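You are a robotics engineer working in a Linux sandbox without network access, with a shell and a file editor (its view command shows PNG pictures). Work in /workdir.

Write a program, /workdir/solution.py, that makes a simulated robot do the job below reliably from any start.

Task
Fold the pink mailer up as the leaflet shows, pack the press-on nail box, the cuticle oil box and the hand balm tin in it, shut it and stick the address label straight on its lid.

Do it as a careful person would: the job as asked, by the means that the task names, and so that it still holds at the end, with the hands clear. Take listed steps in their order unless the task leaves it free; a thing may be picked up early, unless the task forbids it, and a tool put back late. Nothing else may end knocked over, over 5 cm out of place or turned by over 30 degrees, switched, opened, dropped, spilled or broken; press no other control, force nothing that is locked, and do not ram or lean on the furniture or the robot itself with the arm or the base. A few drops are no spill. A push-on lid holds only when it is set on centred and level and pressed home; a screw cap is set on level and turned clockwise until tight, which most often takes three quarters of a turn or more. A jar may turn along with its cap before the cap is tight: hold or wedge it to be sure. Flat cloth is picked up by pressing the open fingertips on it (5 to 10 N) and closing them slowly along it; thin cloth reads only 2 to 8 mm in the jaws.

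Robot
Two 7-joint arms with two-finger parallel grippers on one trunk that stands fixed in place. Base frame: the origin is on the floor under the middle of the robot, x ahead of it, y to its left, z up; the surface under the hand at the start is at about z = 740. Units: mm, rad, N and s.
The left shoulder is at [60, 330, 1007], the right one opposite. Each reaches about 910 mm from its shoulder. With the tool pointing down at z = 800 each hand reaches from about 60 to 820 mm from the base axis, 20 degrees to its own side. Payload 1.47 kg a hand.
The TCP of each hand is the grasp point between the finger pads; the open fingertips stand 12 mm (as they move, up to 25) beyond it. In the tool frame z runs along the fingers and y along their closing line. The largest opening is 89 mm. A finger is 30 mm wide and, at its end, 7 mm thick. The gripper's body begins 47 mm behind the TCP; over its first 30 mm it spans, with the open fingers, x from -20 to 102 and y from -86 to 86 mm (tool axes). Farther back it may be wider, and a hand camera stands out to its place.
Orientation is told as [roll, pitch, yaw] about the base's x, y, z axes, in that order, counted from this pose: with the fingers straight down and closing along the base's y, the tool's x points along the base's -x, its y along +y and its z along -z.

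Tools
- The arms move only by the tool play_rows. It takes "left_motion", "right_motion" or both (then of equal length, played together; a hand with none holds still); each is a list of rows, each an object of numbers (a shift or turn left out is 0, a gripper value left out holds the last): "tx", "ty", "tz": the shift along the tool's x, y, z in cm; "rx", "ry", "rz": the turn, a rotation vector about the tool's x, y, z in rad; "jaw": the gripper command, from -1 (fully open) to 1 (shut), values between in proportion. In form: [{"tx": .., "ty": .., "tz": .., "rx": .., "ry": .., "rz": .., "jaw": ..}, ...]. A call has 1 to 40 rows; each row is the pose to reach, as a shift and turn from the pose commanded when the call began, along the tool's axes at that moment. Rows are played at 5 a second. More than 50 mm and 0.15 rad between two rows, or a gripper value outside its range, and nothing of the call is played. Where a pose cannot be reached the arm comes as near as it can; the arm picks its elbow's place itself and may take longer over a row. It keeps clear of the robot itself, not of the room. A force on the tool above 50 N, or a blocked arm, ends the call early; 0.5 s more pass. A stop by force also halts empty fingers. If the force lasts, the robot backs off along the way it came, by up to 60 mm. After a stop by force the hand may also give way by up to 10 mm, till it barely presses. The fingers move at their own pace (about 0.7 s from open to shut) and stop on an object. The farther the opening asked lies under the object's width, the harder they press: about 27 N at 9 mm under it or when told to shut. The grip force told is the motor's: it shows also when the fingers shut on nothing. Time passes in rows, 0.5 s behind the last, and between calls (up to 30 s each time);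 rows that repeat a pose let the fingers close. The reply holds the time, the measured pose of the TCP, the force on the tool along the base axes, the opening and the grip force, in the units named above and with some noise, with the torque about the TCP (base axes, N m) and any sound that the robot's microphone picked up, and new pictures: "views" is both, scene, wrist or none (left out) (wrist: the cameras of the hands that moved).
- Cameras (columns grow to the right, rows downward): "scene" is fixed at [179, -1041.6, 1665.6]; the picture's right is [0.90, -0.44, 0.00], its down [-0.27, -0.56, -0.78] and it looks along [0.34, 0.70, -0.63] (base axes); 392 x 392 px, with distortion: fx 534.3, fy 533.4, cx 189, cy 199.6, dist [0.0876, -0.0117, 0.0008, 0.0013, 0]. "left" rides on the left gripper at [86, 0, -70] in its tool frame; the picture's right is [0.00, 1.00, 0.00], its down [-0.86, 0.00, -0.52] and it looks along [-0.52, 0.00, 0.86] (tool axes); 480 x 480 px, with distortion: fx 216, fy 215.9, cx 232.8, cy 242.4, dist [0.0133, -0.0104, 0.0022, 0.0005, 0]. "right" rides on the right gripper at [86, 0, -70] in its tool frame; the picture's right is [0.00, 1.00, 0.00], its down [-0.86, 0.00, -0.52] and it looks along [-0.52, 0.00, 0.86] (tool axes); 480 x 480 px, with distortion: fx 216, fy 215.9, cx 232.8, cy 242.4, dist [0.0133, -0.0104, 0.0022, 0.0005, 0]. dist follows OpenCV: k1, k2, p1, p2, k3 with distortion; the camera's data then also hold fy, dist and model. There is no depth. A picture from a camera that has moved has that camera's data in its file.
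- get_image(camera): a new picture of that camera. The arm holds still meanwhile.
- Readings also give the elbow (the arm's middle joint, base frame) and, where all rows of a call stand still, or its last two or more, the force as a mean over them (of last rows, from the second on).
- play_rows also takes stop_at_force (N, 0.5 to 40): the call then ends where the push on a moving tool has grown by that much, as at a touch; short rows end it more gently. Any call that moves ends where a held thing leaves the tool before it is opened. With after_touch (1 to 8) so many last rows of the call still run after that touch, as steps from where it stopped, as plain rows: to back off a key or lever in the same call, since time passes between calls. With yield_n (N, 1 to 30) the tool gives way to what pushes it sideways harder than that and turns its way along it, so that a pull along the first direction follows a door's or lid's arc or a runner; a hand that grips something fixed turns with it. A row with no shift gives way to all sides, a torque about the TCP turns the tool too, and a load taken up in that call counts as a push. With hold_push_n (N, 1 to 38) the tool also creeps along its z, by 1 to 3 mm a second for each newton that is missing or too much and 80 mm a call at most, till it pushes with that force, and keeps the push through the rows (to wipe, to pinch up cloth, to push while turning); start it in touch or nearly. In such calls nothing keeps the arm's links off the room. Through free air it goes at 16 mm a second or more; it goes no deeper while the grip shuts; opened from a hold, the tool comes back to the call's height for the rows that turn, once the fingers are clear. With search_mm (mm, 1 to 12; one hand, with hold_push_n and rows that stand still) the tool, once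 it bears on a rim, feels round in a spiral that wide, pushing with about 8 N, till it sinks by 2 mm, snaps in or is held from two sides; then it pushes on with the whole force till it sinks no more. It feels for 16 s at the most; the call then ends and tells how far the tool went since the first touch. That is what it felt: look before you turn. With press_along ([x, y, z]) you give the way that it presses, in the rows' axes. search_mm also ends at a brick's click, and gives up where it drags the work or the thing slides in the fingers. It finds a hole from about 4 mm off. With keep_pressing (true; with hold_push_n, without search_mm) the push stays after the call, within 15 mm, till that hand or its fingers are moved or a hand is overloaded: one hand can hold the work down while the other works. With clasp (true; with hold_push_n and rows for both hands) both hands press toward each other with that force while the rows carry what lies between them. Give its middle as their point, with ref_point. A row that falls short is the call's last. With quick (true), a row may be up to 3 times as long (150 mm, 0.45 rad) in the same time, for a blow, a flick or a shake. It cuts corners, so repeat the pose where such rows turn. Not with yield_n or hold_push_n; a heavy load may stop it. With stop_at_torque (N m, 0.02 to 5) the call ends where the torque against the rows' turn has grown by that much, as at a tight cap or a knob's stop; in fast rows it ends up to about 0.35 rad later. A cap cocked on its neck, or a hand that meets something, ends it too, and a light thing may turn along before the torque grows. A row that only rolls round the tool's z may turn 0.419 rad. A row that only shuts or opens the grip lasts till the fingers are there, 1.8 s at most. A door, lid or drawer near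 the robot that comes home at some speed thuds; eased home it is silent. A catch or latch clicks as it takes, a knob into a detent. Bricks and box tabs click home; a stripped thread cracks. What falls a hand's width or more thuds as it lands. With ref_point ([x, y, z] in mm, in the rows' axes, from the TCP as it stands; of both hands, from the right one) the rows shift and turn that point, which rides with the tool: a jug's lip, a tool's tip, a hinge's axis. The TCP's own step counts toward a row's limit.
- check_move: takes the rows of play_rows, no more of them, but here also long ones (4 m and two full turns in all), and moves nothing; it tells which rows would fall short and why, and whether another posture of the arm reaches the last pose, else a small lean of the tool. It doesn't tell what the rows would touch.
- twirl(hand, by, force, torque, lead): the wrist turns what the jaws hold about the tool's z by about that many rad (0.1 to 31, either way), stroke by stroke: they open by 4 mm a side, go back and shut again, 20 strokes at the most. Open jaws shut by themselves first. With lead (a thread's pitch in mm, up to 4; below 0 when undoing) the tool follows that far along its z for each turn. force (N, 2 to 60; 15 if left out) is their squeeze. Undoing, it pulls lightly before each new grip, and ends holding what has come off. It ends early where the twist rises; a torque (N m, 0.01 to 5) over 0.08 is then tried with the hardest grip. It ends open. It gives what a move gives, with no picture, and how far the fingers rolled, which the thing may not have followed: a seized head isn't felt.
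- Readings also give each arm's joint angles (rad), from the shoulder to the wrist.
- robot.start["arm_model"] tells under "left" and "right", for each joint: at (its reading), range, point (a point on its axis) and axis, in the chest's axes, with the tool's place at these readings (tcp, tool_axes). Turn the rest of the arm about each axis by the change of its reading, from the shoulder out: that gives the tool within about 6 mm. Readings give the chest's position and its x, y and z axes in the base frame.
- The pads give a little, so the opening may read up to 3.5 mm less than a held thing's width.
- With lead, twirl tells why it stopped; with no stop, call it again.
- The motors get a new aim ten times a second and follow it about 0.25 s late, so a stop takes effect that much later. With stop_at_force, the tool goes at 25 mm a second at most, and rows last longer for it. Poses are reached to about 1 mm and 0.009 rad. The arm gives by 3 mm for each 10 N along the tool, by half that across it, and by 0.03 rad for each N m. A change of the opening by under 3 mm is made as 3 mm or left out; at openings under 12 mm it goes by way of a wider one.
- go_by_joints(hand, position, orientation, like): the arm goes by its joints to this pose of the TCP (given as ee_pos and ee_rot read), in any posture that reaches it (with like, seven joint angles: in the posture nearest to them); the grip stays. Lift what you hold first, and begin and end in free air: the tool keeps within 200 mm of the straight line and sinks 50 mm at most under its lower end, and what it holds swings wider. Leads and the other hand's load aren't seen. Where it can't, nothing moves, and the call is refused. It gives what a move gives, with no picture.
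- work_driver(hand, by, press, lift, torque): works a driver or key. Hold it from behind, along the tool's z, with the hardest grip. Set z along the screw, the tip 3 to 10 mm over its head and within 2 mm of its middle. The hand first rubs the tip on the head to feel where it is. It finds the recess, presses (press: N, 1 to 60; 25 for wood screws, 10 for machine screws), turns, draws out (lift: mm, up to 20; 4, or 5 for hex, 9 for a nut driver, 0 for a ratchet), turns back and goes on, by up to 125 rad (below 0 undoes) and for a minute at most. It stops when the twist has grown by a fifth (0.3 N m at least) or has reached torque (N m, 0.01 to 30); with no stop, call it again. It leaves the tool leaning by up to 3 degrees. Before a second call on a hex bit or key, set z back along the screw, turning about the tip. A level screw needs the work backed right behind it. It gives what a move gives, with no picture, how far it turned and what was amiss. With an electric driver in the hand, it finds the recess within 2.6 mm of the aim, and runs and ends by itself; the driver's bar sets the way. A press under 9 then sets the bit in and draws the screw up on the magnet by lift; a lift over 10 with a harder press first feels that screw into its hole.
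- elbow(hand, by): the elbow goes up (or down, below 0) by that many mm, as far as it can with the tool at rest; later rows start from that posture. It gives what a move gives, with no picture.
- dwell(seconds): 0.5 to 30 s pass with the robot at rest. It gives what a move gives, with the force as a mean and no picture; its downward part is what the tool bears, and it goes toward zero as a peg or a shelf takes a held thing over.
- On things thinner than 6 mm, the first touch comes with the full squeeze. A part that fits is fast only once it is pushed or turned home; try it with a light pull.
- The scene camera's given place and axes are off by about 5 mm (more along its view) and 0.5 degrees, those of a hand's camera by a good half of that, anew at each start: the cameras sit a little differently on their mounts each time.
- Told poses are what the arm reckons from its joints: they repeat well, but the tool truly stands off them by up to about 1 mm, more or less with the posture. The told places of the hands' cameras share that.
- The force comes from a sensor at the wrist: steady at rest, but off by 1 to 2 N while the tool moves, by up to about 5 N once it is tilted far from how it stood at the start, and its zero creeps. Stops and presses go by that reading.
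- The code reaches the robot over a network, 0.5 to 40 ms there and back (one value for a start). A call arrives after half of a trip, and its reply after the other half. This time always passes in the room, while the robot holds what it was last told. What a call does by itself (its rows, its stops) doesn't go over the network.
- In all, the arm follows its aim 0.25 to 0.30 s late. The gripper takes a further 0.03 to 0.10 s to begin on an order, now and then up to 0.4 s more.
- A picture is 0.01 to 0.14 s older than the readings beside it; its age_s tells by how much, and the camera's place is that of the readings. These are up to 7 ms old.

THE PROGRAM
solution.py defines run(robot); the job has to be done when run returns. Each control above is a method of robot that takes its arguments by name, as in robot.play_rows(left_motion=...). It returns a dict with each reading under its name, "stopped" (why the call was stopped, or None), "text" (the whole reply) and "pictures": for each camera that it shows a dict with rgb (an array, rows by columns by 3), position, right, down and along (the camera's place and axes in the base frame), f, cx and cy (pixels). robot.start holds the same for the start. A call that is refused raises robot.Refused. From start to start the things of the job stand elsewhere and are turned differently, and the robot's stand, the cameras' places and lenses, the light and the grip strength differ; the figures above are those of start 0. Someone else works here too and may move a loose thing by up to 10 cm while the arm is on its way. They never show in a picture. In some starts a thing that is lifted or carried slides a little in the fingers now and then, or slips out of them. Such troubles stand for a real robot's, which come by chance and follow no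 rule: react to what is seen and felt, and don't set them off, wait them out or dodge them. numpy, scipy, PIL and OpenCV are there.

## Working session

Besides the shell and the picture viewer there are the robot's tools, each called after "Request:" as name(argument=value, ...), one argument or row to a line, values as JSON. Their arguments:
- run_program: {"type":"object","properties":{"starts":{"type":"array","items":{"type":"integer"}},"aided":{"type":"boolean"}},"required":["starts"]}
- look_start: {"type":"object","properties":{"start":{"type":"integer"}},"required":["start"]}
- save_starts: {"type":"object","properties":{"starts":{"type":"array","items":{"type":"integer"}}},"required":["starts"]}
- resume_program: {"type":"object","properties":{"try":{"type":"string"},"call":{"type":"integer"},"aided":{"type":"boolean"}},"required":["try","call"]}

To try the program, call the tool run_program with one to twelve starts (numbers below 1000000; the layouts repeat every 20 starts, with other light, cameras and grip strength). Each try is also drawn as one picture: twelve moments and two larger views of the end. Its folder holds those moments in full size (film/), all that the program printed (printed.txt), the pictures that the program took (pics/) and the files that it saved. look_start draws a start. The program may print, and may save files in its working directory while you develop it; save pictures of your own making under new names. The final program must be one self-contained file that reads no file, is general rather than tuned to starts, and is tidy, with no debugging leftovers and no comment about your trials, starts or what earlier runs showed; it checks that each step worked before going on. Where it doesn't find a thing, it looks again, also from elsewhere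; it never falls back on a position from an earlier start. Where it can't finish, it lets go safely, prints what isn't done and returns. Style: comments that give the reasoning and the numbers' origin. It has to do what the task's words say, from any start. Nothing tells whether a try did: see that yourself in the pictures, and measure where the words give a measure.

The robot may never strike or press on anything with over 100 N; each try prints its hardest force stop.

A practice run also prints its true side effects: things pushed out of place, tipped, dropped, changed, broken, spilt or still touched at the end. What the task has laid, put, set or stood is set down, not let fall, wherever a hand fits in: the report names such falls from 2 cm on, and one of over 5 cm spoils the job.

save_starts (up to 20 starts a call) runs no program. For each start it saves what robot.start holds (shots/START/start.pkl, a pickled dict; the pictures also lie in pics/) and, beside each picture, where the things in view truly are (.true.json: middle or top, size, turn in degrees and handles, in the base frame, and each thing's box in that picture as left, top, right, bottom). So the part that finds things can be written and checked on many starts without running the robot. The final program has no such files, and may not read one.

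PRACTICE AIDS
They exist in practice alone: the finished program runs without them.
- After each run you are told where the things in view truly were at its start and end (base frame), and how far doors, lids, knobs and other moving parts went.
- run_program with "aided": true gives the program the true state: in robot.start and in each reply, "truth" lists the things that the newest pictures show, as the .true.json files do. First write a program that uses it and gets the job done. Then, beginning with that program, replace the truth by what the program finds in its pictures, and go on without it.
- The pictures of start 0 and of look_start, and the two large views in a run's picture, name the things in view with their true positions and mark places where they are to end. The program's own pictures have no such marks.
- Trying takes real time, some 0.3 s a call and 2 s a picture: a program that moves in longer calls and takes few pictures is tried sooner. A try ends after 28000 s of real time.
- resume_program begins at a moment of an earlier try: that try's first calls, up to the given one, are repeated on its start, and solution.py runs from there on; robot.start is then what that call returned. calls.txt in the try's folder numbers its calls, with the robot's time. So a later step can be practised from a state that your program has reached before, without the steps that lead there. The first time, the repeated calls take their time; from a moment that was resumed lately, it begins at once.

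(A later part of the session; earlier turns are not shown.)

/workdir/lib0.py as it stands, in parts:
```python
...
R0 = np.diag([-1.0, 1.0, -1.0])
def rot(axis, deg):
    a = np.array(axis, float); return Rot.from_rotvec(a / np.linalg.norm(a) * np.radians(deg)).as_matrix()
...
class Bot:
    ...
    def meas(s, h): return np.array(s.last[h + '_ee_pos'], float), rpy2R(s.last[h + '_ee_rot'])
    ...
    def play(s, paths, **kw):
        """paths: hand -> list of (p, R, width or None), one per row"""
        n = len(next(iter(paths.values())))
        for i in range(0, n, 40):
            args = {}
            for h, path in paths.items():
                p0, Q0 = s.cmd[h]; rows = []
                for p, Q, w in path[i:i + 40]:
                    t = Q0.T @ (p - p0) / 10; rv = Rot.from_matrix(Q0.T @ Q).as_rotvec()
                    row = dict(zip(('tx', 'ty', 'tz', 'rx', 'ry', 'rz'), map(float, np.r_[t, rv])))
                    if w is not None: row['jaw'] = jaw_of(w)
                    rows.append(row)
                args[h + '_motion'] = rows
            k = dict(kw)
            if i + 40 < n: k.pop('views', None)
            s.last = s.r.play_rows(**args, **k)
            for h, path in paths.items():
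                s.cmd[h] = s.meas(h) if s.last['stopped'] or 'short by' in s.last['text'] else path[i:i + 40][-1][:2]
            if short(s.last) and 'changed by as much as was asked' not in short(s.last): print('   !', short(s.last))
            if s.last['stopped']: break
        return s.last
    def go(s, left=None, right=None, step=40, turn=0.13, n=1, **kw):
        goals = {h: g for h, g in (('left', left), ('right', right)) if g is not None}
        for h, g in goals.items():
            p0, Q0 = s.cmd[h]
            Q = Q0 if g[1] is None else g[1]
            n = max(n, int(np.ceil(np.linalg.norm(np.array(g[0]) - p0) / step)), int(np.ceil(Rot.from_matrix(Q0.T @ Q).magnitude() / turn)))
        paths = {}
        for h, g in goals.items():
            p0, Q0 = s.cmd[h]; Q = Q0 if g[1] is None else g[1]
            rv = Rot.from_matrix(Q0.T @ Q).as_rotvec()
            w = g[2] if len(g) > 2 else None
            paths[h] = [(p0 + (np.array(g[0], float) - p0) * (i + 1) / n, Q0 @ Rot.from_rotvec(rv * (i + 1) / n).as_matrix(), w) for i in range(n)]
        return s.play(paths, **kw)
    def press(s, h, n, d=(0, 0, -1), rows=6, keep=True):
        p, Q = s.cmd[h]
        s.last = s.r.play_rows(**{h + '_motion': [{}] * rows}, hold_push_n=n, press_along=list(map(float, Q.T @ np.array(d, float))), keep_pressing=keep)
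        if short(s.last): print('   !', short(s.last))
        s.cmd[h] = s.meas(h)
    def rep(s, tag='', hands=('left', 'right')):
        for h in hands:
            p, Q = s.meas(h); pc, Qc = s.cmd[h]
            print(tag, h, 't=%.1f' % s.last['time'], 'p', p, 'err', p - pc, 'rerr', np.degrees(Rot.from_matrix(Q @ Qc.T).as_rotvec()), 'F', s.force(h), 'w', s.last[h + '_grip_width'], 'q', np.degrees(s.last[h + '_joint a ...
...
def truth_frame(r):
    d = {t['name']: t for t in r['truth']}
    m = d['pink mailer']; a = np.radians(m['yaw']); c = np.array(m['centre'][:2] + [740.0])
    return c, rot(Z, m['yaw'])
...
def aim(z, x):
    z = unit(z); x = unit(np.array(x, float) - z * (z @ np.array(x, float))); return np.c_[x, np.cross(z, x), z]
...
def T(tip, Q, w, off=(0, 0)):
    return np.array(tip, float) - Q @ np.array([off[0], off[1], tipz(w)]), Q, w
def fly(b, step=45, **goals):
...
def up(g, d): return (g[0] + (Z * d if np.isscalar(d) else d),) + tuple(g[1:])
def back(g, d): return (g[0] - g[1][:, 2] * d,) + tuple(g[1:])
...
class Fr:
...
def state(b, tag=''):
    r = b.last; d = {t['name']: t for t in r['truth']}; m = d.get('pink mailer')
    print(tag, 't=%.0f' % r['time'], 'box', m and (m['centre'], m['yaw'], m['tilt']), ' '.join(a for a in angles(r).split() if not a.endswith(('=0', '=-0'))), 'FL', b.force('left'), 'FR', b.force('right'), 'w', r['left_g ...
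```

Request:
run_program(
  starts=[0],
  aided=true,
)

```text
start 0: the program crashed; ended at 25 s after 10 calls; force stops 0; side effects: nail mailer back is still touched; picture: runs/016_start0/film.png
truly, at the start (base frame, mm): pink mailer middle [543.0, -113.0, 741.0], turned -74.0 degrees; press-on nail box middle [511.0, 213.0, 748.0], turned -100.0 degrees; pink mailer inside top [546.0, -112.0, 743.0], turned -74.0 degrees; cuticle oil box middle [623.0, 210.0, 750.0], turned 48.0 degrees; hand balm tin middle [696.0, 126.0, 749.0], turned -86.0 degrees; address label middle [532.0, -436.0, 815.0], turned -99.0 degrees; pink mailer right outer wall middle [579.0, -236.0, 741.0], turned to -0.0 degrees (shut 90.0, open 0.0); pink mailer right front ear middle [493.0, -254.0, 741.0], turned to -0.0 degrees (shut 90.0, open 0.0); pink mailer right wall top middle [588.0, -267.0, 741.0], turned to 0.0 degrees (shut 90.0, open 0.0); pink mailer right inner wall middle [597.0, -298.0, 741.0], turned to 0.0 degrees (shut 90.0, open 0.0); pink mailer right back ear middle [660.0, -205.0, 741.0], turned to 0.0 degrees (shut 90.0, open 0.0); pink mailer front wall middle [458.0, -138.0, 741.0], turned to 0.0 degrees (shut 90.0, open 0.0); label feeder middle [583.0, -443.0, 777.0], turned -99.0 degrees; pink mailer back wall middle [628.0, -88.0, 741.0], turned to -0.0 degrees (shut 90.0, open 0.0); pink mailer left inner wall middle [488.0, 72.0, 741.0], turned to 0.0 degrees (shut 90.0, open 0.0); pink mailer left wall top middle [497.0, 41.0, 741.0], turned to 0.0 degrees (shut 90.0, open 0.0)
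truly, at the end (base frame, mm): pink mailer middle [464.0, -115.0, 742.0], turned -85.0 degrees; press-on nail box middle [511.0, 213.0, 748.0], turned -100.0 degrees; pink mailer inside top [468.0, -115.0, 743.0], turned -85.0 degrees; cuticle oil box middle [623.0, 210.0, 750.0], turned 48.0 degrees; hand balm tin middle [696.0, 126.0, 749.0], turned -86.0 degrees; address label middle [532.0, -436.0, 815.0], turned -99.0 degrees; pink mailer right back ear middle [562.0, -228.0, 742.0], turned to 0.0 degrees (shut 90.0, open 0.0); pink mailer back wall middle [552.0, -108.0, 741.0], turned to 0.0 degrees (shut 90.0, open 0.0); pink mailer right lid wing middle [650.0, -208.0, 742.0], turned to 0.0 degrees (shut 90.0, open 0.0); pink mailer right outer wall middle [475.0, -243.0, 742.0], turned to 0.1 degrees (shut 90.0, open 0.0); pink mailer left front ear middle [366.0, -3.0, 742.0], turned to 0.0 degrees (shut 90.0, open 0.0); pink mailer right wall top middle [478.0, -276.0, 742.0], turned to -0.0 degrees (shut 90.0, open 0.0); pink mailer front wall middle [376.0, -123.0, 742.0], turned to 0.1 degrees (shut 90.0, open 0.0); pink mailer lid middle [639.0, -100.0, 741.0], turned to 0.0 degrees (shut 90.0, open 0.0); pink mailer right inner wall middle [481.0, -308.0, 742.0], turned to -0.0 degrees (shut 90.0, open 0.0); pink mailer left outer wall middle [453.0, 12.0, 742.0], turned to 0.1 degrees (shut 90.0, open 0.0)
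truly, parts that move: pink mailer right outer wall turns from 90 (shut) to 0 (open) degrees: -0 at the start, -0 to 0.1 on the way, 0.1 at the end; pink mailer right front ear turns from 90 (shut) to 0 (open) degrees: -0 at the start, -0 to -0 on the way, 0 at the end; pink mailer right wall top turns from 90 (shut) to 0 (open) degrees: 0 at the start, 0 to 0 on the way, -0 at the end; pink mailer right inner wall turns from 90 (shut) to 0 (open) degrees: 0 at the start, 0 to 0 on the way, -0 at the end; pink mailer right back ear turns from 90 (shut) to 0 (open) degrees: 0 at the start, 0 to 0 on the way, 0 at the end; pink mailer front wall turns from 90 (shut) to 0 (open) degrees: 0 at the start, 0 to 0.1 on the way, 0.1 at the end; pink mailer back wall turns from 90 (shut) to 0 (open) degrees: -0 at the start, -0 to -0 on the way, 0 at the end; pink mailer left inner wall turns from 90 (shut) to 0 (open) degrees: 0 at the start, 0 to 0 on the way, 0 at the end
pressed t=10 box ([544.0, -112.0, 741.0], -74.0, 0)  FL [0.  0.  0.1] FR [-3.  -3.2 15. ] w 88.8 89.3
dragged t=13 box ([465.0, -115.0, 741.0], -85.0, 0)  FL [ 0.  -0.3  0. ] FR [ 5.6  0.3 13.1] w 88.8 91.2
[ 486. -113.  755.] [ 490.6 -112.9  751.7]
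   ! stopped in row 1 (right hand): the held thing left the tool; the commanded pose is now the measured one
   ! left hand out of reach, approached as far as the arm can: row 32 (row 32: the arm would meet the robot's body; short by 5.0 mm and 0.017 rad)
   ! left hand out of reach, approached as far as the arm can: row 1 (row 1: the arm would meet the robot's body; short by 37.0 mm and 0.035 rad)
before t=24 box ([464.0, -115.0, 742.0], -85.0, 0)  FL [-0.8 -2.1  1.1] FR [-4.8 -1.8 15. ] w 88.8 0.0
Traceback (most recent call last):
  File "solution.py", line 122, in run
    b.play({'left': [F(fwgrip(40, w=w)) for w in (75, 60, 45, 30, 15, 0, 0, 0)]}, views='both'); state(b, 'gripped')
    ~~~~~~^^^^^^^^^^^^^^^^^^^^^^^^^^^^^^^^^^^^^^^^^^^^^^^^^^^^^^^^^^^^^^^^^^^^^^^^^^^^^^^^^^^^^
  File "solution.py", line 31, in play
    s.last = s.r.play_rows(**args, **k)
             ~~~~~~~~~~~~~^^^^^^^^^^^^^
Refused: row 1 steps farther than a row can; nothing moved
```

```bash
cd /workdir; cat >> lib0.py <<'E'
def chk(b, h, poses):
    p0, Q0 = b.cmd[h]; rows = []
    for p, Q, w in poses:
        rows.append(dict(zip(('tx', 'ty', 'tz', 'rx', 'ry', 'rz'), map(float, np.r_[Q0.T @ (p - p0) / 10, Rot.from_matrix(Q0.T @ Q).as_rotvec()]))))
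    return b.r.check_move(**{h + '_motion': rows})
E
cat > m_fw.py <<'E'
def fwgrip(th, u=-40, r=29, roll=0, w=0, side=-1):
    d = np.array([0, -np.cos(np.radians(th)), np.sin(np.radians(th))])
    Q = aim(-(d * np.cos(np.radians(roll)) + side * X * np.sin(np.radians(roll))), side * X)
    return (np.array([u, -59, 1.3]) + d * r - Q[:, 2] * 24.4, Q, w)
E
cat > m_exp.py <<'E'
def run(robot):
    b = Bot(robot)
    fly(b, left=(np.array([430, 200, 900.]), rot(Z, 270) @ R0, 89), right=(np.array([430, -450, 950.]), rot(Z, -270) @ R0, 89))
    first = True
    for E in (335, 440):
        for y in (-100, -38, 90):
            F = Fr([E + 70, y, 740], rot(Z, -90)); line = 'E %d y %d:' % (E, y)
            for roll in (0, 20, 35, 50):
                line += '  |roll %d' % roll
                for th in (30, 40, 50, 130, 140, 150):
                    g = F(fwgrip(th, roll=roll))
                    r = chk(b, 'left', [up(F(fwgrip(90, roll=roll)), 30), back(g, 40 * (th < 90))])
                    t = r['text']
                    if first: print(r.keys(), t); first = False
                    line += ' %d%s' % (th, 'B' if 'body' in t else 'x' if 'short' in t else '+')
            print(line)
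    print(t)
E
cat lib0.py m_fw.py m_exp.py > solution.py
```

```text
(no output)
```

Request:
run_program(
  starts=[0],
  aided=true,
)

```text
start 0: the program ran to its end; ended at 11 s after 145 calls; force stops 0; side effects: none; picture: runs/017_start0/film.png
truly, at the start (base frame, mm): pink mailer middle [543.0, -113.0, 741.0], turned -74.0 degrees; press-on nail box middle [511.0, 213.0, 748.0], turned -100.0 degrees; pink mailer inside top [546.0, -112.0, 743.0], turned -74.0 degrees; cuticle oil box middle [623.0, 210.0, 750.0], turned 48.0 degrees; hand balm tin middle [696.0, 126.0, 749.0], turned -86.0 degrees; address label middle [532.0, -436.0, 815.0], turned -99.0 degrees; pink mailer right outer wall middle [579.0, -236.0, 741.0], turned to -0.0 degrees (shut 90.0, open 0.0); pink mailer right front ear middle [493.0, -254.0, 741.0], turned to -0.0 degrees (shut 90.0, open 0.0); pink mailer right wall top middle [588.0, -267.0, 741.0], turned to 0.0 degrees (shut 90.0, open 0.0); pink mailer right inner wall middle [597.0, -298.0, 741.0], turned to 0.0 degrees (shut 90.0, open 0.0); pink mailer right back ear middle [660.0, -205.0, 741.0], turned to 0.0 degrees (shut 90.0, open 0.0); pink mailer front wall middle [458.0, -138.0, 741.0], turned to 0.0 degrees (shut 90.0, open 0.0); label feeder middle [583.0, -443.0, 777.0], turned -99.0 degrees; pink mailer back wall middle [628.0, -88.0, 741.0], turned to -0.0 degrees (shut 90.0, open 0.0); pink mailer left inner wall middle [488.0, 72.0, 741.0], turned to 0.0 degrees (shut 90.0, open 0.0); pink mailer left wall top middle [497.0, 41.0, 741.0], turned to 0.0 degrees (shut 90.0, open 0.0)
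truly, at the end (base frame, mm): pink mailer middle [543.0, -113.0, 741.0], turned -74.0 degrees; press-on nail box middle [511.0, 213.0, 748.0], turned -100.0 degrees; pink mailer inside top [546.0, -112.0, 743.0], turned -74.0 degrees; cuticle oil box middle [623.0, 210.0, 750.0], turned 48.0 degrees; hand balm tin middle [696.0, 126.0, 749.0], turned -86.0 degrees; address label middle [532.0, -436.0, 815.0], turned -99.0 degrees; pink mailer left inner wall middle [488.0, 72.0, 741.0], turned to 0.0 degrees (shut 90.0, open 0.0); label feeder middle [583.0, -443.0, 777.0], turned -99.0 degrees; pink mailer left wall top middle [497.0, 41.0, 741.0], turned to 0.0 degrees (shut 90.0, open 0.0); pink mailer left outer wall middle [507.0, 10.0, 741.0], turned to -0.0 degrees (shut 90.0, open 0.0); pink mailer left front ear middle [425.0, -21.0, 741.0], turned to -0.0 degrees (shut 90.0, open 0.0); pink mailer left back ear middle [592.0, 28.0, 741.0], turned to 0.0 degrees (shut 90.0, open 0.0); pink mailer right front ear middle [493.0, -254.0, 741.0], turned to -0.0 degrees (shut 90.0, open 0.0); pink mailer right inner wall middle [597.0, -298.0, 741.0], turned to 0.0 degrees (shut 90.0, open 0.0); pink mailer right wall top middle [588.0, -267.0, 741.0], turned to 0.0 degrees (shut 90.0, open 0.0); pink mailer right outer wall middle [579.0, -236.0, 741.0], turned to -0.0 degrees (shut 90.0, open 0.0)
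truly, parts that move: pink mailer right outer wall turns from 90 (shut) to 0 (open) degrees: -0 at the start, -0 to -0 on the way, -0 at the end; pink mailer right front ear turns from 90 (shut) to 0 (open) degrees: -0 at the start, -0 to -0 on the way, -0 at the end; pink mailer right wall top turns from 90 (shut) to 0 (open) degrees: 0 at the start, 0 to 0 on the way, 0 at the end; pink mailer right inner wall turns from 90 (shut) to 0 (open) degrees: 0 at the start, 0 to 0 on the way, 0 at the end; pink mailer right back ear turns from 90 (shut) to 0 (open) degrees: 0 at the start, 0 to 0 on the way, 0 at the end; pink mailer front wall turns from 90 (shut) to 0 (open) degrees: 0 at the start, 0 to 0 on the way, 0 at the end; pink mailer back wall turns from 90 (shut) to 0 (open) degrees: -0 at the start, -0 to -0 on the way, -0 at the end; pink mailer left inner wall turns from 90 (shut) to 0 (open) degrees: 0 at the start, 0 to 0 on the way, 0 at the end
dict_keys(['stopped', 'text', 'left hand would fall short', 'truth', 'pictures']) left hand would fall short: row 2 (row 2: the arm would meet the robot's body; short by 26.0 mm and 0.314 rad; another posture of the arm reaches the last pose)
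E 335 y -100:  |roll 0 30B 40B 50+ 130+ 140+ 150+  |roll 20 30+ 40+ 50+ 130+ 140+ 150+  |roll 35 30+ 40+ 50+ 130+ 140+ 150+  |roll 50 30+ 40+ 50+ 130+ 140+ 150+
E 335 y -38:  |roll 0 30+ 40+ 50+ 130+ 140+ 150+  |roll 20 30+ 40+ 50+ 130+ 140+ 150+  |roll 35 30+ 40+ 50+ 130+ 140+ 150+  |roll 50 30+ 40+ 50+ 130+ 140+ 150+
E 335 y 90:  |roll 0 30B 40B 50B 130+ 140+ 150+  |roll 20 30B 40B 50B 130+ 140+ 150+  |roll 35 30B 40B 50+ 130+ 140+ 150+  |roll 50 30B 40B 50B 130+ 140+ 150+
E 440 y -100:  |roll 0 30B 40+ 50+ 130+ 140x 150x  |roll 20 30+ 40+ 50+ 130+ 140+ 150+  |roll 35 30+ 40+ 50+ 130+ 140+ 150+  |roll 50 30+ 40+ 50+ 130+ 140+ 150+
E 440 y -38:  |roll 0 30B 40+ 50+ 130+ 140+ 150x  |roll 20 30+ 40+ 50+ 130+ 140+ 150+  |roll 35 30+ 40+ 50+ 130+ 140+ 150+  |roll 50 30+ 40+ 50+ 130+ 140+ 150+
E 440 y 90:  |roll 0 30+ 40+ 50+ 130+ 140+ 150+  |roll 20 30x 40+ 50+ 130+ 140+ 150+  |roll 35 30+ 40+ 50+ 130+ 140+ 150+  |roll 50 30+ 40+ 50+ 130+ 140+ 150+
every row is in reach
```

```bash
cd /workdir; python3 - <<'E'
s=open('lib0.py').read()
s=s.replace("""        n = len(next(iter(paths.values())))
        for i in range(0, n, 40):""","""        paths = s.split(paths)
        n = len(next(iter(paths.values())))
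        for i in range(0, n, 40):""")
s=s.replace("""    def go(s, left""","""    def split(s, paths):
        out = {h: [] for h in paths}; prev = {h: s.cmd[h] for h in paths}
        for i in range(len(next(iter(paths.values())))):
            rv = {h: Rot.from_matrix(prev[h][1].T @ paths[h][i][1]).as_rotvec() for h in paths}
            n = max(max(1, int(np.ceil(max(np.linalg.norm(paths[h][i][0] - prev[h][0]) / 48, np.linalg.norm(rv[h]) / 0.145)))) for h in paths)
            for h in paths:
                p, Q, w = paths[h][i]; p0, Q0 = prev[h][:2]
                out[h] += [(p0 + (p - p0) * (k + 1) / n, Q0 @ Rot.from_rotvec(rv[h] * (k + 1) / n).as_matrix(), w) for k in range(n)]
                prev[h] = paths[h][i]
        return out
    def go(s, left""")
open('lib0.py','w').write(s)
E
cat > m_exp.py <<'E'
def run(robot):
    b = Bot(robot); E = 381
    F = Fr(*truth_frame(robot.start))
    Q = aim(-Z, -Y)
    fly(b, left=(np.array([430, 250, 950.]), rot(Z, 270) @ R0, 89), right=up(F(T([0, 30, 3], Q, 70)), 60))
    b.go(right=F(T([0, 30, 5], Q, 70)))
    b.press('right', 15, keep=False); state(b, 'pressed')
    p, Qr = b.cmd['right']; tgt = np.array([E + 70 + 30, F.c[1], p[2]])
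    b.go(right=(tgt, rot(Z, -5) @ R0), step=8, hold_push_n=15, views='scene'); b.cmd['right'] = b.meas('right'); state(b, 'dragged'); print(tgt, b.cmd['right'][0])
    g = up(b.cmd['right'], 30)
    for k in range(2): b.go(right=g, views='both')
    F = Fr(*truth_frame(b.last))
    Qh = aim(rot(Y, 25) @ -Z, X)
    G = lambda th, w=0: F(fwgrip(th, w=w, roll=25))
    fly(b, right=up(F(T([70, 85, 3], Qh, 0)), 40), left=up(G(90, 89), 80))
    b.go(right=F(T([70, 85, 9], Qh, 0)), left=up(back(G(40, w=89), 50), -5)); b.press('right', 15)
    b.go(left=up(G(40, w=89), -5)); state(b, 'before')
    b.play({'left': [G(40, w=w) for w in (75, 60, 45, 30, 15, 0, 0, 0)]}, views='both'); state(b, 'gripped')
    th0 = 40
    for th in (60, 90, 120, 145):
        b.play({'left': [G(t) for t in list(np.arange(th0, th, 5)) + [th] * 3]}, views='scene'); state(b, 'at %d' % th); print('   torque', b.last['left_ft_torque'])
        th0 = max(40, th * 0.55)
        b.play({'left': [G(t) for t in list(np.arange(th, th0, -5)) + [th0]] + [G(th0, w=70)] * 6}, views='scene'); state(b, '  rest')
        b.play({'left': [G(th0)] * 6})
    b.rep()
E
cat lib0.py m_fw.py m_exp.py > solution.py
```

```text
(no output)
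```

Request:
run_program(
  starts=[0],
  aided=true,
)

```text
start 0: the program ran to its end; ended at 76 s after 23 calls; force stops 0; side effects: nail mailer front is still touched; nail mailer back is still touched; picture: runs/018_start0/film.png
truly, at the start (base frame, mm): pink mailer middle [543.0, -113.0, 741.0], turned -74.0 degrees; press-on nail box middle [511.0, 213.0, 748.0], turned -100.0 degrees; pink mailer inside top [546.0, -112.0, 743.0], turned -74.0 degrees; cuticle oil box middle [623.0, 210.0, 750.0], turned 48.0 degrees; hand balm tin middle [696.0, 126.0, 749.0], turned -86.0 degrees; address label middle [532.0, -436.0, 815.0], turned -99.0 degrees; pink mailer right outer wall middle [579.0, -236.0, 741.0], turned to -0.0 degrees (shut 90.0, open 0.0); pink mailer right front ear middle [493.0, -254.0, 741.0], turned to -0.0 degrees (shut 90.0, open 0.0); pink mailer right wall top middle [588.0, -267.0, 741.0], turned to 0.0 degrees (shut 90.0, open 0.0); pink mailer right inner wall middle [597.0, -298.0, 741.0], turned to 0.0 degrees (shut 90.0, open 0.0); pink mailer right back ear middle [660.0, -205.0, 741.0], turned to 0.0 degrees (shut 90.0, open 0.0); pink mailer front wall middle [458.0, -138.0, 741.0], turned to 0.0 degrees (shut 90.0, open 0.0); label feeder middle [583.0, -443.0, 777.0], turned -99.0 degrees; pink mailer back wall middle [628.0, -88.0, 741.0], turned to -0.0 degrees (shut 90.0, open 0.0); pink mailer left inner wall middle [488.0, 72.0, 741.0], turned to 0.0 degrees (shut 90.0, open 0.0); pink mailer left wall top middle [497.0, 41.0, 741.0], turned to 0.0 degrees (shut 90.0, open 0.0)
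truly, at the end (base frame, mm): pink mailer middle [467.0, -116.0, 742.0], turned -84.0 degrees; press-on nail box middle [511.0, 213.0, 748.0], turned -100.0 degrees; pink mailer inside top [471.0, -116.0, 743.0], turned -84.0 degrees; cuticle oil box middle [623.0, 210.0, 750.0], turned 48.0 degrees; hand balm tin middle [696.0, 126.0, 749.0], turned -86.0 degrees; address label middle [532.0, -436.0, 815.0], turned -99.0 degrees; pink mailer right back ear middle [567.0, -227.0, 742.0], turned to 0.2 degrees (shut 90.0, open 0.0); pink mailer front wall middle [403.0, -123.0, 770.0], turned to 79.3 degrees (shut 90.0, open 0.0); pink mailer left front ear middle [390.0, -3.0, 769.0], turned to -1.1 degrees (shut 90.0, open 0.0); pink mailer back wall middle [555.0, -107.0, 741.0], turned to 0.1 degrees (shut 90.0, open 0.0); pink mailer right lid wing middle [654.0, -205.0, 742.0], turned to 0.1 degrees (shut 90.0, open 0.0); pink mailer right outer wall middle [481.0, -243.0, 742.0], turned to 0.0 degrees (shut 90.0, open 0.0); pink mailer left outer wall middle [453.0, 11.0, 742.0], turned to 0.0 degrees (shut 90.0, open 0.0); pink mailer right wall top middle [484.0, -276.0, 742.0], turned to -0.0 degrees (shut 90.0, open 0.0); pink mailer lid middle [642.0, -97.0, 741.0], turned to 0.0 degrees (shut 90.0, open 0.0); pink mailer left wall top middle [450.0, 44.0, 742.0], turned to -0.0 degrees (shut 90.0, open 0.0)
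truly, parts that move: pink mailer right outer wall turns from 90 (shut) to 0 (open) degrees: -0 at the start, -0 to 0.9 on the way, 0 at the end; pink mailer right front ear turns from 90 (shut) to 0 (open) degrees: -0 at the start, -7.8 to -0 on the way, -1.1 at the end; pink mailer right wall top turns from 90 (shut) to 0 (open) degrees: 0 at the start, 0 to 0 on the way, -0 at the end; pink mailer right inner wall turns from 90 (shut) to 0 (open) degrees: 0 at the start, 0 to 0 on the way, -0 at the end; pink mailer right back ear turns from 90 (shut) to 0 (open) degrees: 0 at the start, 0 to 0.2 on the way, 0.2 at the end; pink mailer front wall turns from 90 (shut) to 0 (open) degrees: 0 at the start, 0 to 141.3 on the way, 79.3 at the end; pink mailer back wall turns from 90 (shut) to 0 (open) degrees: -0 at the start, -0 to 3.1 on the way, 0.1 at the end; pink mailer left inner wall turns from 90 (shut) to 0 (open) degrees: 0 at the start, 0 to 0 on the way, 0 at the end
pressed t=10 box ([544.0, -112.0, 741.0], -74.0, 0)  FL [-0.1  0.1  0.2] FR [-3.  -2.3 14. ] w 88.8 72.0
dragged t=13 box ([468.0, -116.0, 741.0], -85.0, 0)  FL [-0.1  0.   0.1] FR [ 5.1  0.2 10.8] w 88.8 74.4
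[ 481.  -113.   760.8] [ 485.5 -112.8  753.8]
   ! stopped in row 1 (right hand): the held thing left the tool; the commanded pose is now the measured one
before t=28 box ([466.0, -117.0, 742.0], -84.0, 0)  FL [-0.7 -2.4  1.1] FR [-5.4 -1.2 15.4] w 88.8 0.0
gripped t=36 box ([471.0, -115.0, 745.0], -86.0, 3) BW=3 FW=31 ROW=1 FL [ 4.6 -4.7  1.9] FR [-1.4 -0.8 14.5] w 6.1 0.0
at 60 t=38 box ([470.0, -116.0, 744.0], -85.0, 2) BW=2 FW=53 ROW=1 FL [ 3.9 -3.9  1.6] FR [-2.2 -0.7 14.9] w 5.1 0.0
   torque [0.3, -0.49, 0.02]
  rest t=41 box ([469.0, -116.0, 742.0], -85.0, 0) FW=25 ROW=1 FL [-0.9 -2.5  0.8] FR [-2.5 -0.2 15.1] w 69.6 0.0
at 90 t=46 box ([468.0, -116.0, 742.0], -84.0, 0) FW=88 ROW=1 FL [ 2.4 -2.5  1. ] FR [-3.   0.4 15.2] w 3.2 0.0
   torque [0.14, -0.25, -0.17]
  rest t=51 box ([468.0, -116.0, 742.0], -84.0, 0) FW=44 ROW=1 FL [-0.5 -2.   0.8] FR [-1.9  0.8 14.5] w 69.6 0.0
at 120 t=57 box ([468.0, -115.0, 742.0], -84.0, 0) FW=119 ROW=1 FL [ 5.  -1.7  0. ] FR [-2.4  0.5 14.9] w 3.2 0.0
   torque [-0.06, -0.16, -0.05]
  rest t=62 box ([468.0, -115.0, 742.0], -84.0, 0) FW=61 ROW=1 FL [-0.3 -1.6  0.4] FR [-1.6  0.4 14.4] w 69.6 0.0
at 145 t=68 box ([467.0, -116.0, 742.0], -84.0, 0) FW=141 LFE=-8 RFE=-8 FL [4.  0.8 4. ] FR [-2.2  1.7 14.6] w 4.0 0.0
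   torque [0.02, -0.33, -0.02]
  rest t=74 box ([467.0, -116.0, 742.0], -84.0, 0) FW=74 LFE=-1 RFE=-1 FL [ 0.2 -0.9  0. ] FR [-2.   1.5 14.6] w 69.6 0.0
 left t=76.0 p [393.7 -74.9 793.5] err [ 0.7 -0.8  1.9] rerr [-0.2 -0.2  0.1] F [ 0.3 -1.5  0.2] w 2.9 q [ 23.  21.  23. 138. -15.  -3. 151.]
 right t=76.0 p [ 561.3 -186.4  771. ] err [2.2 1.8 0.1] rerr [ 0.  -0.3  0.2] F [-2.1  1.3 14.5] w 0.0 q [-14.  30.  24. 118.  23.  36.  72.]
```

```bash
cd /workdir
cat > side2d.py <<'E'
import numpy as np, cv2
def minv(m): return m if m<10 else 10+(m-10)/0.434
def chain(a,b,c):
    e=lambda t:np.array([np.cos(np.radians(t)),np.sin(np.radians(t))])
    A=np.array([98.2,1.3]); B=A+59.1*e(a); C=B+6.8*e(a+b); D=C+55.4*e(a+b+c); return A,B,C,D
def natural(M,s):
    c=minv(M); lw=s+6.8*np.cos(np.radians(c)); b=minv(M*lw/s); lo=lw+59.1*np.cos(np.radians(b+c)); return minv(M*lo/s*111/118),b,c
FING=np.array([(0,0),(6,0),(12.6,-7.5),(12.6,-42),(16.5,-44),(25,-52),(46,-59),(52,-70),(0,-70)],float)
def finger(P,lam,sg):
    l=np.radians(lam); z=np.array([-np.sin(l),-np.cos(l)]); y=np.array([-np.cos(l),np.sin(l)])*sg
    return P+FING[:,:1]*y+FING[:,1:]*z
def dense(P): return np.vstack([np.linspace(P[i],P[i+1],12) for i in range(len(P)-1)])
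def place(C,D,lam,s):
    d=(D-C)/np.linalg.norm(D-C); n=np.array([d[1],-d[0]]); P=C+d*s
    f=dense(finger(P,lam,1))-C; k=(f@d<55.4)&(f@d>0)
    return P+n*(1.3-(f[k]@n).min())
if __name__=='__main__':
    for M in (3,6,9,12,15,18,21,24,27):
        a,b,c=natural(M,45); A,B,C,D=chain(a,b,c); print(M,np.round([a,b,c,a+b+c]),D.round(),[place(C,D,45,s).round() for s in (35,40)])
E
python3 side2d.py
```

```text
3 [ 7.  3.  3. 13.] [217.  22.] [array([204.,  -9.]), array([208.,  -5.])]
6 [19.  7.  6. 31.] [208.  52.] [array([200.,  25.]), array([204.,  29.])]
9 [33. 11.  9. 53.] [185.  83.] [array([183.,  59.]), array([186.,  63.])]
12 [45. 19. 15. 79.] [154. 104.] [array([157.,  82.]), array([158.,  87.])]
15 [ 53.  26.  22. 101.] [125. 109.] [array([134.,  90.]), array([133.,  95.])]
18 [ 55.  34.  28. 117.] [107. 106.] [array([119.,  89.]), array([117.,  93.])]
21 [ 52.  41.  35. 129.] [100.  98.] [array([114.,  83.]), array([111.,  87.])]
24 [ 44.  48.  42. 135.] [102.  89.] [array([117.,  75.]), array([113.,  79.])]
27 [ 32.  55.  49. 137.] [108.  78.] [array([124.,  64.]), array([120.,  68.])]
```

```bash
cd /workdir; cat >> side2d.py <<'E'
    print()
    for a,b,c,s,lam,op in [(12,5,5,38,45,0),(33,10,8,31,45,0),(55,16,12,26,45,0),(72,24,18,28,52,1),(80,35,28,33,52,1),(88,48,42,33,35,1),(90,62,58,35,20,1),(90,76,74,38,8,1),(90,84,84,40,3,1),(90,90,90,42,0,1)]:
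        A,B,C,D=chain(a,b,c); P=place(C,D,lam,s); d=(B-A)/59.1; n=np.array([d[1],-d[0]]); e=np.array([np.cos(np.radians(lam)),-np.sin(np.radians(lam))])
        t=(1.3-(P-A)@n)/(e@n) if op else 0; print((a,b,c),'tip',(P+e*t/2).round(1),'lam',lam,'w %.1f'%t,'lower r %.0f'%((P+e*t-A)@d))
E
python3 side2d.py | tail -10
```

```text
(12, 5, 5) tip [206.    9.5] lam 45 w 0.0 lower r 107
(33, 10, 8) tip [182.4  54. ] lam 45 w 0.0 lower r 99
(55, 16, 12) tip [144.   81.1] lam 45 w 0.0 lower r 92
(72, 24, 18) tip [114.6  81.1] lam 52 w 25.0 lower r 74
(80, 35, 28) tip [94.1 68.5] lam 52 w 45.8 lower r 50
(88, 48, 42) tip [81.7 54.1] lam 35 w 46.9 lower r 39
(90, 62, 58) tip [80.4 40.3] lam 20 w 40.7 lower r 32
(90, 76, 74) tip [85.5 27.8] lam 8 w 28.3 lower r 25
(90, 84, 84) tip [90.7 21.8] lam 3 w 17.7 lower r 20
(90, 90, 90) tip [94.8 18.4] lam 0 w 9.4 lower r 17
```

```bash
cd /workdir; cat >> m_fw.py <<'E'
def cs(a): return np.cos(np.radians(a)), np.sin(np.radians(a))
def lerp_rows(keys, n):
    keys = np.array(keys, float); out = [keys[0]]
    for a, b in zip(keys, keys[1:]): out += [a + (b - a) * (i + 1) / n for i in range(n)]
    return out
def earpose(e, s, f, w=26, r=34, lean=0):
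    c, sn = cs(e); h = 1.3 + max(15 * abs(sn) + 6 * abs(c), 8 * abs(sn) + 12.6 * abs(c))
    return T([s * (94.8 + r * c + h * sn), f * (59 - r * sn + h * c), w], aim(-Z, s * X), 0)
ROLL = [(206, 9.5, 45, 0), (182, 54, 45, 0), (144, 81, 45, 0), (114.6, 81, 52, 25), (94, 68.5, 52, 46), (81.7, 54, 35, 47), (80.4, 40.3, 20, 41), (85.5, 27.8, 8, 28), (90.7, 21.8, 3, 18), (94.8, 18.4, 0, 6)]
def sidepose(k, s, v=-20):
    u, w, lam, op = k
    return T([s * u, v, w], aim([-s * cs(lam)[1], 0, -cs(lam)[0]], -Y), op)
def prep(b):
    E = 381
    F = Fr(*truth_frame(b.last))
    Q = aim(-Z, -Y)
    fly(b, left=(np.array([430, 250, 950.]), rot(Z, 270) @ R0, 89), right=up(F(T([0, 30, 3], Q, 70)), 60))
    b.go(right=F(T([0, 30, 5], Q, 70)))
    b.press('right', 15, keep=False)
    p, Qr = b.cmd['right']; tgt = np.array([E + 70 + 30, F.c[1], p[2]])
    b.go(right=(tgt, rot(Z, -7) @ R0), step=8, hold_push_n=15); b.cmd['right'] = b.meas('right')
    g = up(b.cmd['right'], 30)
    b.go(right=g); b.go(right=g, views='scene')
    return Fr(*truth_frame(b.last))
E
cat > m_exp.py <<'E'
def run(robot):
    b = Bot(robot); F = prep(b)
    Qh = aim(rot(Y, 25) @ -Z, X)
    G = lambda th, w=0: F(fwgrip(th, w=w, roll=25))
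    fly(b, right=up(F(T([70, 30, 3], Qh, 0)), 40), left=up(G(90, 89), 80))
    b.go(right=F(T([70, 30, 9], Qh, 0)), left=up(back(G(40, w=89), 50), -5)); b.press('right', 20)
    b.go(left=up(G(40, w=89), -5))
    b.play({'left': [G(40, w=w) for w in (75, 60, 45, 30, 15, 0, 0, 0)]}); state(b, 'gripped')
    b.play({'left': [G(t) for t in list(np.arange(40, 150, 5)) + [150] * 3]}); state(b, 'over')
    b.play({'left': [G(t) for t in list(np.arange(150, 90, -5)) + [90]]}, views='scene'); state(b, 'at 90')
    b.go(right=up(b.cmd['right'], 100)); state(b, 'let go')
    fly(b, right=up(F(earpose(-10, 1, -1)), 70)); b.go(right=F(earpose(-10, 1, -1)))
    b.play({'right': [F(earpose(e, 1, -1)) for e in range(0, 161, 10)]}, views='both'); state(b, 'ear over')
    b.play({'right': [F(earpose(e, 1, -1)) for e in range(160, 59, -20)]}); b.go(right=up(b.cmd['right'], 70)); state(b, 'ear rest')
    fly(b, right=F(sidepose((245, 60, 45, 0), 1)), left=up(G(70), 40)); state(b, 'lifted')
    b.go(right=F(sidepose((245, 9.5, 45, 0), 1))); b.go(right=F(sidepose(ROLL[0], 1)), views='both'); state(b, 'under')
    b.go(left=up(G(90), -1), n=5); state(b, 'lowered')
    for k0, k1 in zip(ROLL, ROLL[1:]):
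        b.play({'right': [F(sidepose(k, 1)) for k in lerp_rows([k0, k1], 4)[1:]]}, views='both'); state(b, str(k1))
    b.play({'right': [F(sidepose((94.8, 18.4, 0, w), 1)) for w in (0, 0, 0, 0, 30, 30, 30, 30)]}); state(b, 'pinched')
    b.go(right=up(b.cmd['right'], 80), views='both'); state(b, 'off')
    b.play({'left': [G(90, 50)] * 6}, views='both'); state(b, 'fw free')
E
cat lib0.py m_fw.py m_exp.py > solution.py
```

```text
(no output)
```

Request:
run_program(
  starts=[0],
  aided=true,
)

```text
start 0: the program ran to its end; ended at 80 s after 35 calls; force stops 0; side effects: none; picture: runs/019_start0/film.png
truly, at the start (base frame, mm): pink mailer middle [543.0, -113.0, 741.0], turned -74.0 degrees; press-on nail box middle [511.0, 213.0, 748.0], turned -100.0 degrees; pink mailer inside top [546.0, -112.0, 743.0], turned -74.0 degrees; cuticle oil box middle [623.0, 210.0, 750.0], turned 48.0 degrees; hand balm tin middle [696.0, 126.0, 749.0], turned -86.0 degrees; address label middle [532.0, -436.0, 815.0], turned -99.0 degrees; pink mailer right outer wall middle [579.0, -236.0, 741.0], turned to -0.0 degrees (shut 90.0, open 0.0); pink mailer right front ear middle [493.0, -254.0, 741.0], turned to -0.0 degrees (shut 90.0, open 0.0); pink mailer right wall top middle [588.0, -267.0, 741.0], turned to 0.0 degrees (shut 90.0, open 0.0); pink mailer right inner wall middle [597.0, -298.0, 741.0], turned to 0.0 degrees (shut 90.0, open 0.0); pink mailer right back ear middle [660.0, -205.0, 741.0], turned to 0.0 degrees (shut 90.0, open 0.0); pink mailer front wall middle [458.0, -138.0, 741.0], turned to 0.0 degrees (shut 90.0, open 0.0); label feeder middle [583.0, -443.0, 777.0], turned -99.0 degrees; pink mailer back wall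 middle [628.0, -88.0, 741.0], turned to -0.0 degrees (shut 90.0, open 0.0); pink mailer left inner wall middle [488.0, 72.0, 741.0], turned to 0.0 degrees (shut 90.0, open 0.0); pink mailer left wall top middle [497.0, 41.0, 741.0], turned to 0.0 degrees (shut 90.0, open 0.0)
truly, at the end (base frame, mm): pink mailer middle [468.0, -113.0, 742.0], turned -85.0 degrees; pink mailer inside top [472.0, -113.0, 743.0], turned -85.0 degrees; hand balm tin middle [696.0, 126.0, 749.0], turned -86.0 degrees; address label middle [532.0, -435.0, 815.0], turned -99.0 degrees; pink mailer front wall middle [402.0, -119.0, 770.0], turned to 75.3 degrees (shut 90.0, open 0.0); pink mailer left front ear middle [389.0, 2.0, 768.0], turned to -6.8 degrees (shut 90.0, open 0.0); pink mailer right front ear middle [435.0, -214.0, 775.0], turned to 84.0 degrees (shut 90.0, open 0.0); pink mailer left outer wall middle [457.0, 15.0, 742.0], turned to 0.0 degrees (shut 90.0, open 0.0); pink mailer right outer wall middle [478.0, -241.0, 742.0], turned to 0.6 degrees (shut 90.0, open 0.0); pink mailer right wall top middle [481.0, -273.0, 742.0], turned to 0.4 degrees (shut 90.0, open 0.0); pink mailer left wall top middle [455.0, 47.0, 742.0], turned to -0.0 degrees (shut 90.0, open 0.0); pink mailer right inner wall middle [484.0, -306.0, 743.0], turned to 0.2 degrees (shut 90.0, open 0.0); pink mailer right back ear middle [565.0, -226.0, 742.0], turned to 1.1 degrees (shut 90.0, open 0.0); pink mailer back wall middle [556.0, -106.0, 742.0], turned to -0.0 degrees (shut 90.0, open 0.0); pink mailer left inner wall middle [452.0, 79.0, 742.0], turned to -0.0 degrees (shut 90.0, open 0.0); pink mailer left back ear middle [545.0, 15.0, 742.0], turned to 0.1 degrees (shut 90.0, open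 0.0)
truly, parts that move: pink mailer right outer wall turns from 90 (shut) to 0 (open) degrees: -0 at the start, -0 to 0.8 on the way, 0.6 at the end; pink mailer right front ear turns from 90 (shut) to 0 (open) degrees: -0 at the start, -20.3 to 158.2 on the way, 84 at the end; pink mailer right wall top turns from 90 (shut) to 0 (open) degrees: 0 at the start, 0 to 0.4 on the way, 0.4 at the end; pink mailer right inner wall turns from 90 (shut) to 0 (open) degrees: 0 at the start, 0 to 0.2 on the way, 0.2 at the end; pink mailer right back ear turns from 90 (shut) to 0 (open) degrees: 0 at the start, 0 to 1.2 on the way, 1.1 at the end; pink mailer front wall turns from 90 (shut) to 0 (open) degrees: 0 at the start, 0 to 144.2 on the way, 75.3 at the end; pink mailer back wall turns from 90 (shut) to 0 (open) degrees: -0 at the start, -0 to -0 on the way, -0 at the end; pink mailer left inner wall turns from 90 (shut) to 0 (open) degrees: 0 at the start, 0 to 0 on the way, -0 at the end
  3.9 21. ] w 3.2 0.0
let go t=41 box ([467.0, -110.0, 742.0], -85.0, 0) FW=90 LFE=-7 RBE=1 RFE=-7 FL [-2.2  1.3 18. ] FR [ 0.2 -0.3  0. ] w 3.2 0.0
ear over t=48 box ([467.0, -110.0, 742.0], -85.0, 0) FW=90 LFE=-7 RBE=1 RFE=158 FL [-2.   1.2 17.6] FR [ 1.2 -0.1 -0.2] w 3.2 0.0
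ear rest t=50 box ([467.0, -110.0, 742.0], -85.0, 0) FW=90 LFE=-7 RBE=1 RFE=84 FL [-1.2  0.5 17.3] FR [-0.4 -0.3 -0.2] w 3.2 0.0
lifted t=58 box ([468.0, -104.0, 766.0], -85.0, 5) FW=65 LFE=-7 RFE=84 FL [ 0.  -1.1  0.2] FR [0.4 0.  0.3] w 2.9 0.0
under t=60 box ([467.0, -105.0, 766.0], -85.0, 6) FW=65 LFE=-7 RBE=1 RFE=84 FL [ 0.1 -1.4 -0.3] FR [  3.6 -10.1  17.8] w 2.9 0.0
lowered t=61 box ([467.0, -108.0, 742.0], -85.0, 0) FW=90 LFE=-7 RBE=1 RFE=84 ROW=1 FL [-2.1  4.8 18.6] FR [ 2.4 -8.5 17.4] w 3.2 0.0
(182, 54, 45, 0) t=63 box ([467.0, -108.0, 742.0], -85.0, 0) FW=90 LFE=-7 RBE=1 RFE=84 ROW=1 FL [-2.3  4.6 19. ] FR [ 0.4 -0.4  0.1] w 3.2 0.0
(144, 81, 45, 0) t=64 box ([467.0, -108.0, 742.0], -85.0, 0) FW=90 LFE=-7 RBE=1 RFE=84 ROW=1 FL [-1.8  4.  18.8] FR [ 0.2 -0.7  0. ] w 3.2 0.0
(114.6, 81, 52, 25) t=65 box ([467.0, -108.0, 742.0], -85.0, 0) FW=90 LFE=-7 RBE=1 RFE=84 ROW=1 FL [-2.3  4.7 18.9] FR [ 0.4 -0.5  0. ] w 3.2 24.8
(94, 68.5, 52, 46) t=67 box ([467.0, -108.0, 742.0], -85.0, 0) FW=90 LFE=-7 RBE=1 RFE=84 ROW=1 FL [-1.8  4.3 18.8] FR [ 0.4 -0.8  0. ] w 3.2 46.1
(81.7, 54, 35, 47) t=68 box ([467.0, -108.0, 742.0], -85.0, 0) FW=90 LFE=-7 RBE=1 RFE=84 ROW=1 FL [-2.6  4.8 19.9] FR [ 0.2 -0.5 -0.2] w 3.2 46.1
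(80.4, 40.3, 20, 41) t=70 box ([467.0, -108.0, 742.0], -85.0, 0) FW=90 LFE=-7 RBE=1 RFE=84 ROW=1 FL [-2.2  4.6 19.8] FR [ 0.3 -0.4 -0.2] w 3.2 40.0
(85.5, 27.8, 8, 28) t=71 box ([467.0, -108.0, 742.0], -85.0, 0) FW=90 LFE=-7 RBE=1 RFE=84 ROW=1 FL [-2.8  5.6 20.5] FR [-0.1  0.3 -0.2] w 3.2 28.0
(90.7, 21.8, 3, 18) t=72 box ([467.0, -108.0, 742.0], -85.0, 0) FW=90 LFE=-7 RBE=1 RFE=84 ROW=1 FL [-1.6  3.9 18.3] FR [ 0.1 -0.4  0.2] w 3.2 17.6
(94.8, 18.4, 0, 6) t=74 box ([467.0, -110.0, 742.0], -85.0, 0) FW=90 LFE=-7 RBE=1 RFE=82 ROW=1 FL [-1.2  2.7 18.9] FR [0.  3.8 2.3] w 3.2 7.2
pinched t=76 box ([467.0, -113.0, 742.0], -85.0, 0) FW=90 LFE=-7 RBE=1 RFE=84 ROW=1 FL [-0.5 -4.9 15.1] FR [ 0.1 -0.1  0.1] w 2.9 30.1
off t=77 box ([467.0, -113.0, 742.0], -85.0, 0) FW=90 LFE=-7 RBE=1 RFE=84 ROW=1 FL [-0.6 -4.5 15.5] FR [ 0.4 -0.6 -0.2] w 2.9 30.1
fw free t=80 box ([468.0, -113.0, 742.0], -85.0, 0) FW=75 LFE=-7 RBE=1 RFE=84 ROW=1 FL [ 0.4 -0.5 -0.2] FR [ 0.2 -0.4 -0.1] w 49.9 30.1
```

```bash
cd /workdir; cat > mont.py <<'E'
import sys,glob,cv2,numpy as np,os
# mont.py run cam size idx...   (idx: picture numbers, or 'last:N')
run=sorted(glob.glob('/workdir/runs/%s*'%sys.argv[1]))[-1] if sys.argv[1]!='-' else sorted(glob.glob('/workdir/runs/*'))[-1]
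cams=sys.argv[2].split(','); S=int(sys.argv[3])
fs=sorted(f for f in glob.glob(run+'/pics/*.png') if any(f.endswith(c+'.png') for c in cams))
a=sys.argv[4:]
if a and a[0].startswith('last'): fs=fs[-int(a[0][5:]):]
elif a: fs=[f for f in fs if int(os.path.basename(f)[:3]) in map(int,a)]
ims=[cv2.resize(cv2.imread(f),(S,S),interpolation=cv2.INTER_AREA if S<400 else cv2.INTER_CUBIC) for f in fs]
for im,f in zip(ims,fs): cv2.putText(im,os.path.basename(f)[:-4],(5,15),0,0.5,(0,255,255),1)
n=min(len(ims),max(1,1280//S))
while len(ims)%n: ims.append(ims[0]*0)
cv2.imwrite('/workdir/v/a.png',np.vstack([np.hstack(ims[i:i+n]) for i in range(0,len(ims),n)])); print(run,[os.path.basename(f) for f in fs])
E
head -8 runs/019_start0/printed.txt; python3 mont.py - scene,left,right 400 20 21 22
```

```text
   ! stopped in row 1 (right hand): the held thing left the tool; the commanded pose is now the measured one
gripped t=30 box ([478.0, -114.0, 741.0], -90.0, 0) FW=32 RBE=1 RLW=1 ROW=1 FL [-0.3 -2.7  5.1] FR [ 0.3  0.8 19.3] w 6.1 0.0
over t=36 box ([467.0, -110.0, 741.0], -85.0, 0) FW=144 LFE=-20 RBE=1 RFE=-20 FL [12.3 -6.5  9. ] FR [-2.7  3.9 19.5] w 4.5 0.0
at 90 t=39 box ([467.0, -110.0, 741.0], -85.0, 0) FW=90 LFE=-7 RBE=1 RFE=-7 FL [-1.2  0.7 16.7] FR [-4.   3.9 21. ] w 3.2 0.0
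let go t=41 box ([467.0, -110.0, 742.0], -85.0, 0) FW=90 LFE=-7 RBE=1 RFE=-7 FL [-2.2  1.3 18. ] FR [ 0.2 -0.3  0. ] w 3.2 0.0
ear over t=48 box ([467.0, -110.0, 742.0], -85.0, 0) FW=90 LFE=-7 RBE=1 RFE=158 FL [-2.   1.2 17.6] FR [ 1.2 -0.1 -0.2] w 3.2 0.0
ear rest t=50 box ([467.0, -110.0, 742.0], -85.0, 0) FW=90 LFE=-7 RBE=1 RFE=84 FL [-1.2  0.5 17.3] FR [-0.4 -0.3 -0.2] w 3.2 0.0
lifted t=58 box ([468.0, -104.0, 766.0], -85.0, 5) FW=65 LFE=-7 RFE=84 FL [ 0.  -1.1  0.2] FR [0.4 0.  0.3] w 2.9 0.0
/workdir/runs/019_start0 ['022_right.png', '022_scene.png']
```

View /workdir/v/a.png

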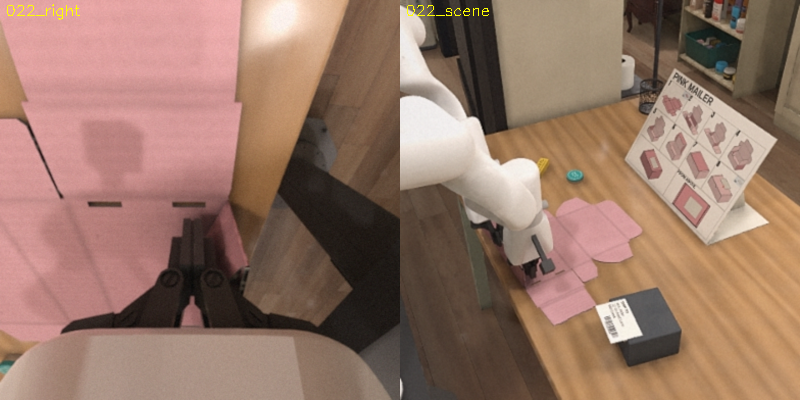

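```bash
cd /workdir; cat runs/019_start0/calls.txt | sed -n 22,30p | cut -c1-150; python3 mont.py - scene,right 420 27
```

```text
22 59.7 s play_rows
23 61.2 s play_rows
24 62.6 s play_rows
25 63.9 s play_rows
26 65.3 s play_rows
27 66.6 s play_rows
28 68.0 s play_rows
29 69.8 s play_rows
30 71.2 s play_rowsTraceback (most recent call last):
  File "/workdir/mont.py", line 12, in <module>
    while len(ims)%n: ims.append(ims[0]*0)
          ~~~~~~~~^~
ZeroDivisionError: integer modulo by zero
```

View /workdir/v/a.png

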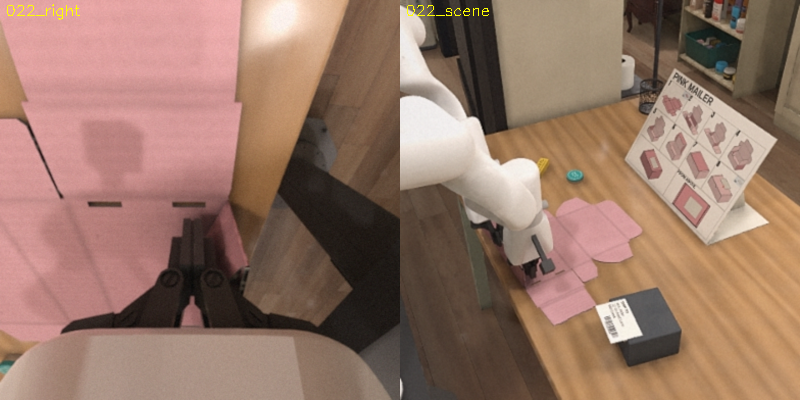

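```bash
cd /workdir; ls runs/019_start0/pics | grep png | tr '\n' ' '; python3 mont.py - scene,right 420 33 34 35 36 37
```

```text
000_left.png 000_right.png 000_scene.png 008_scene.png 018_scene.png 022_right.png 022_scene.png 028_right.png 028_scene.png 030_right.png 030_scene.png 031_right.png 031_scene.png 032_right.png 032_scene.png 033_right.png 033_scene.png 034_right.png 034_scene.png 035_right.png 035_scene.png 036_right.png 036_scene.png 037_right.png 037_scene.png 038_right.png 038_scene.png 040_right.png 040_scene.png 041_left.png 041_scene.png /workdir/runs/019_start0 ['033_right.png', '033_scene.png', '034_right.png', '034_scene.png', '035_right.png', '035_scene.png', '036_right.png', '036_scene.png', '037_right.png', '037_scene.png']
```

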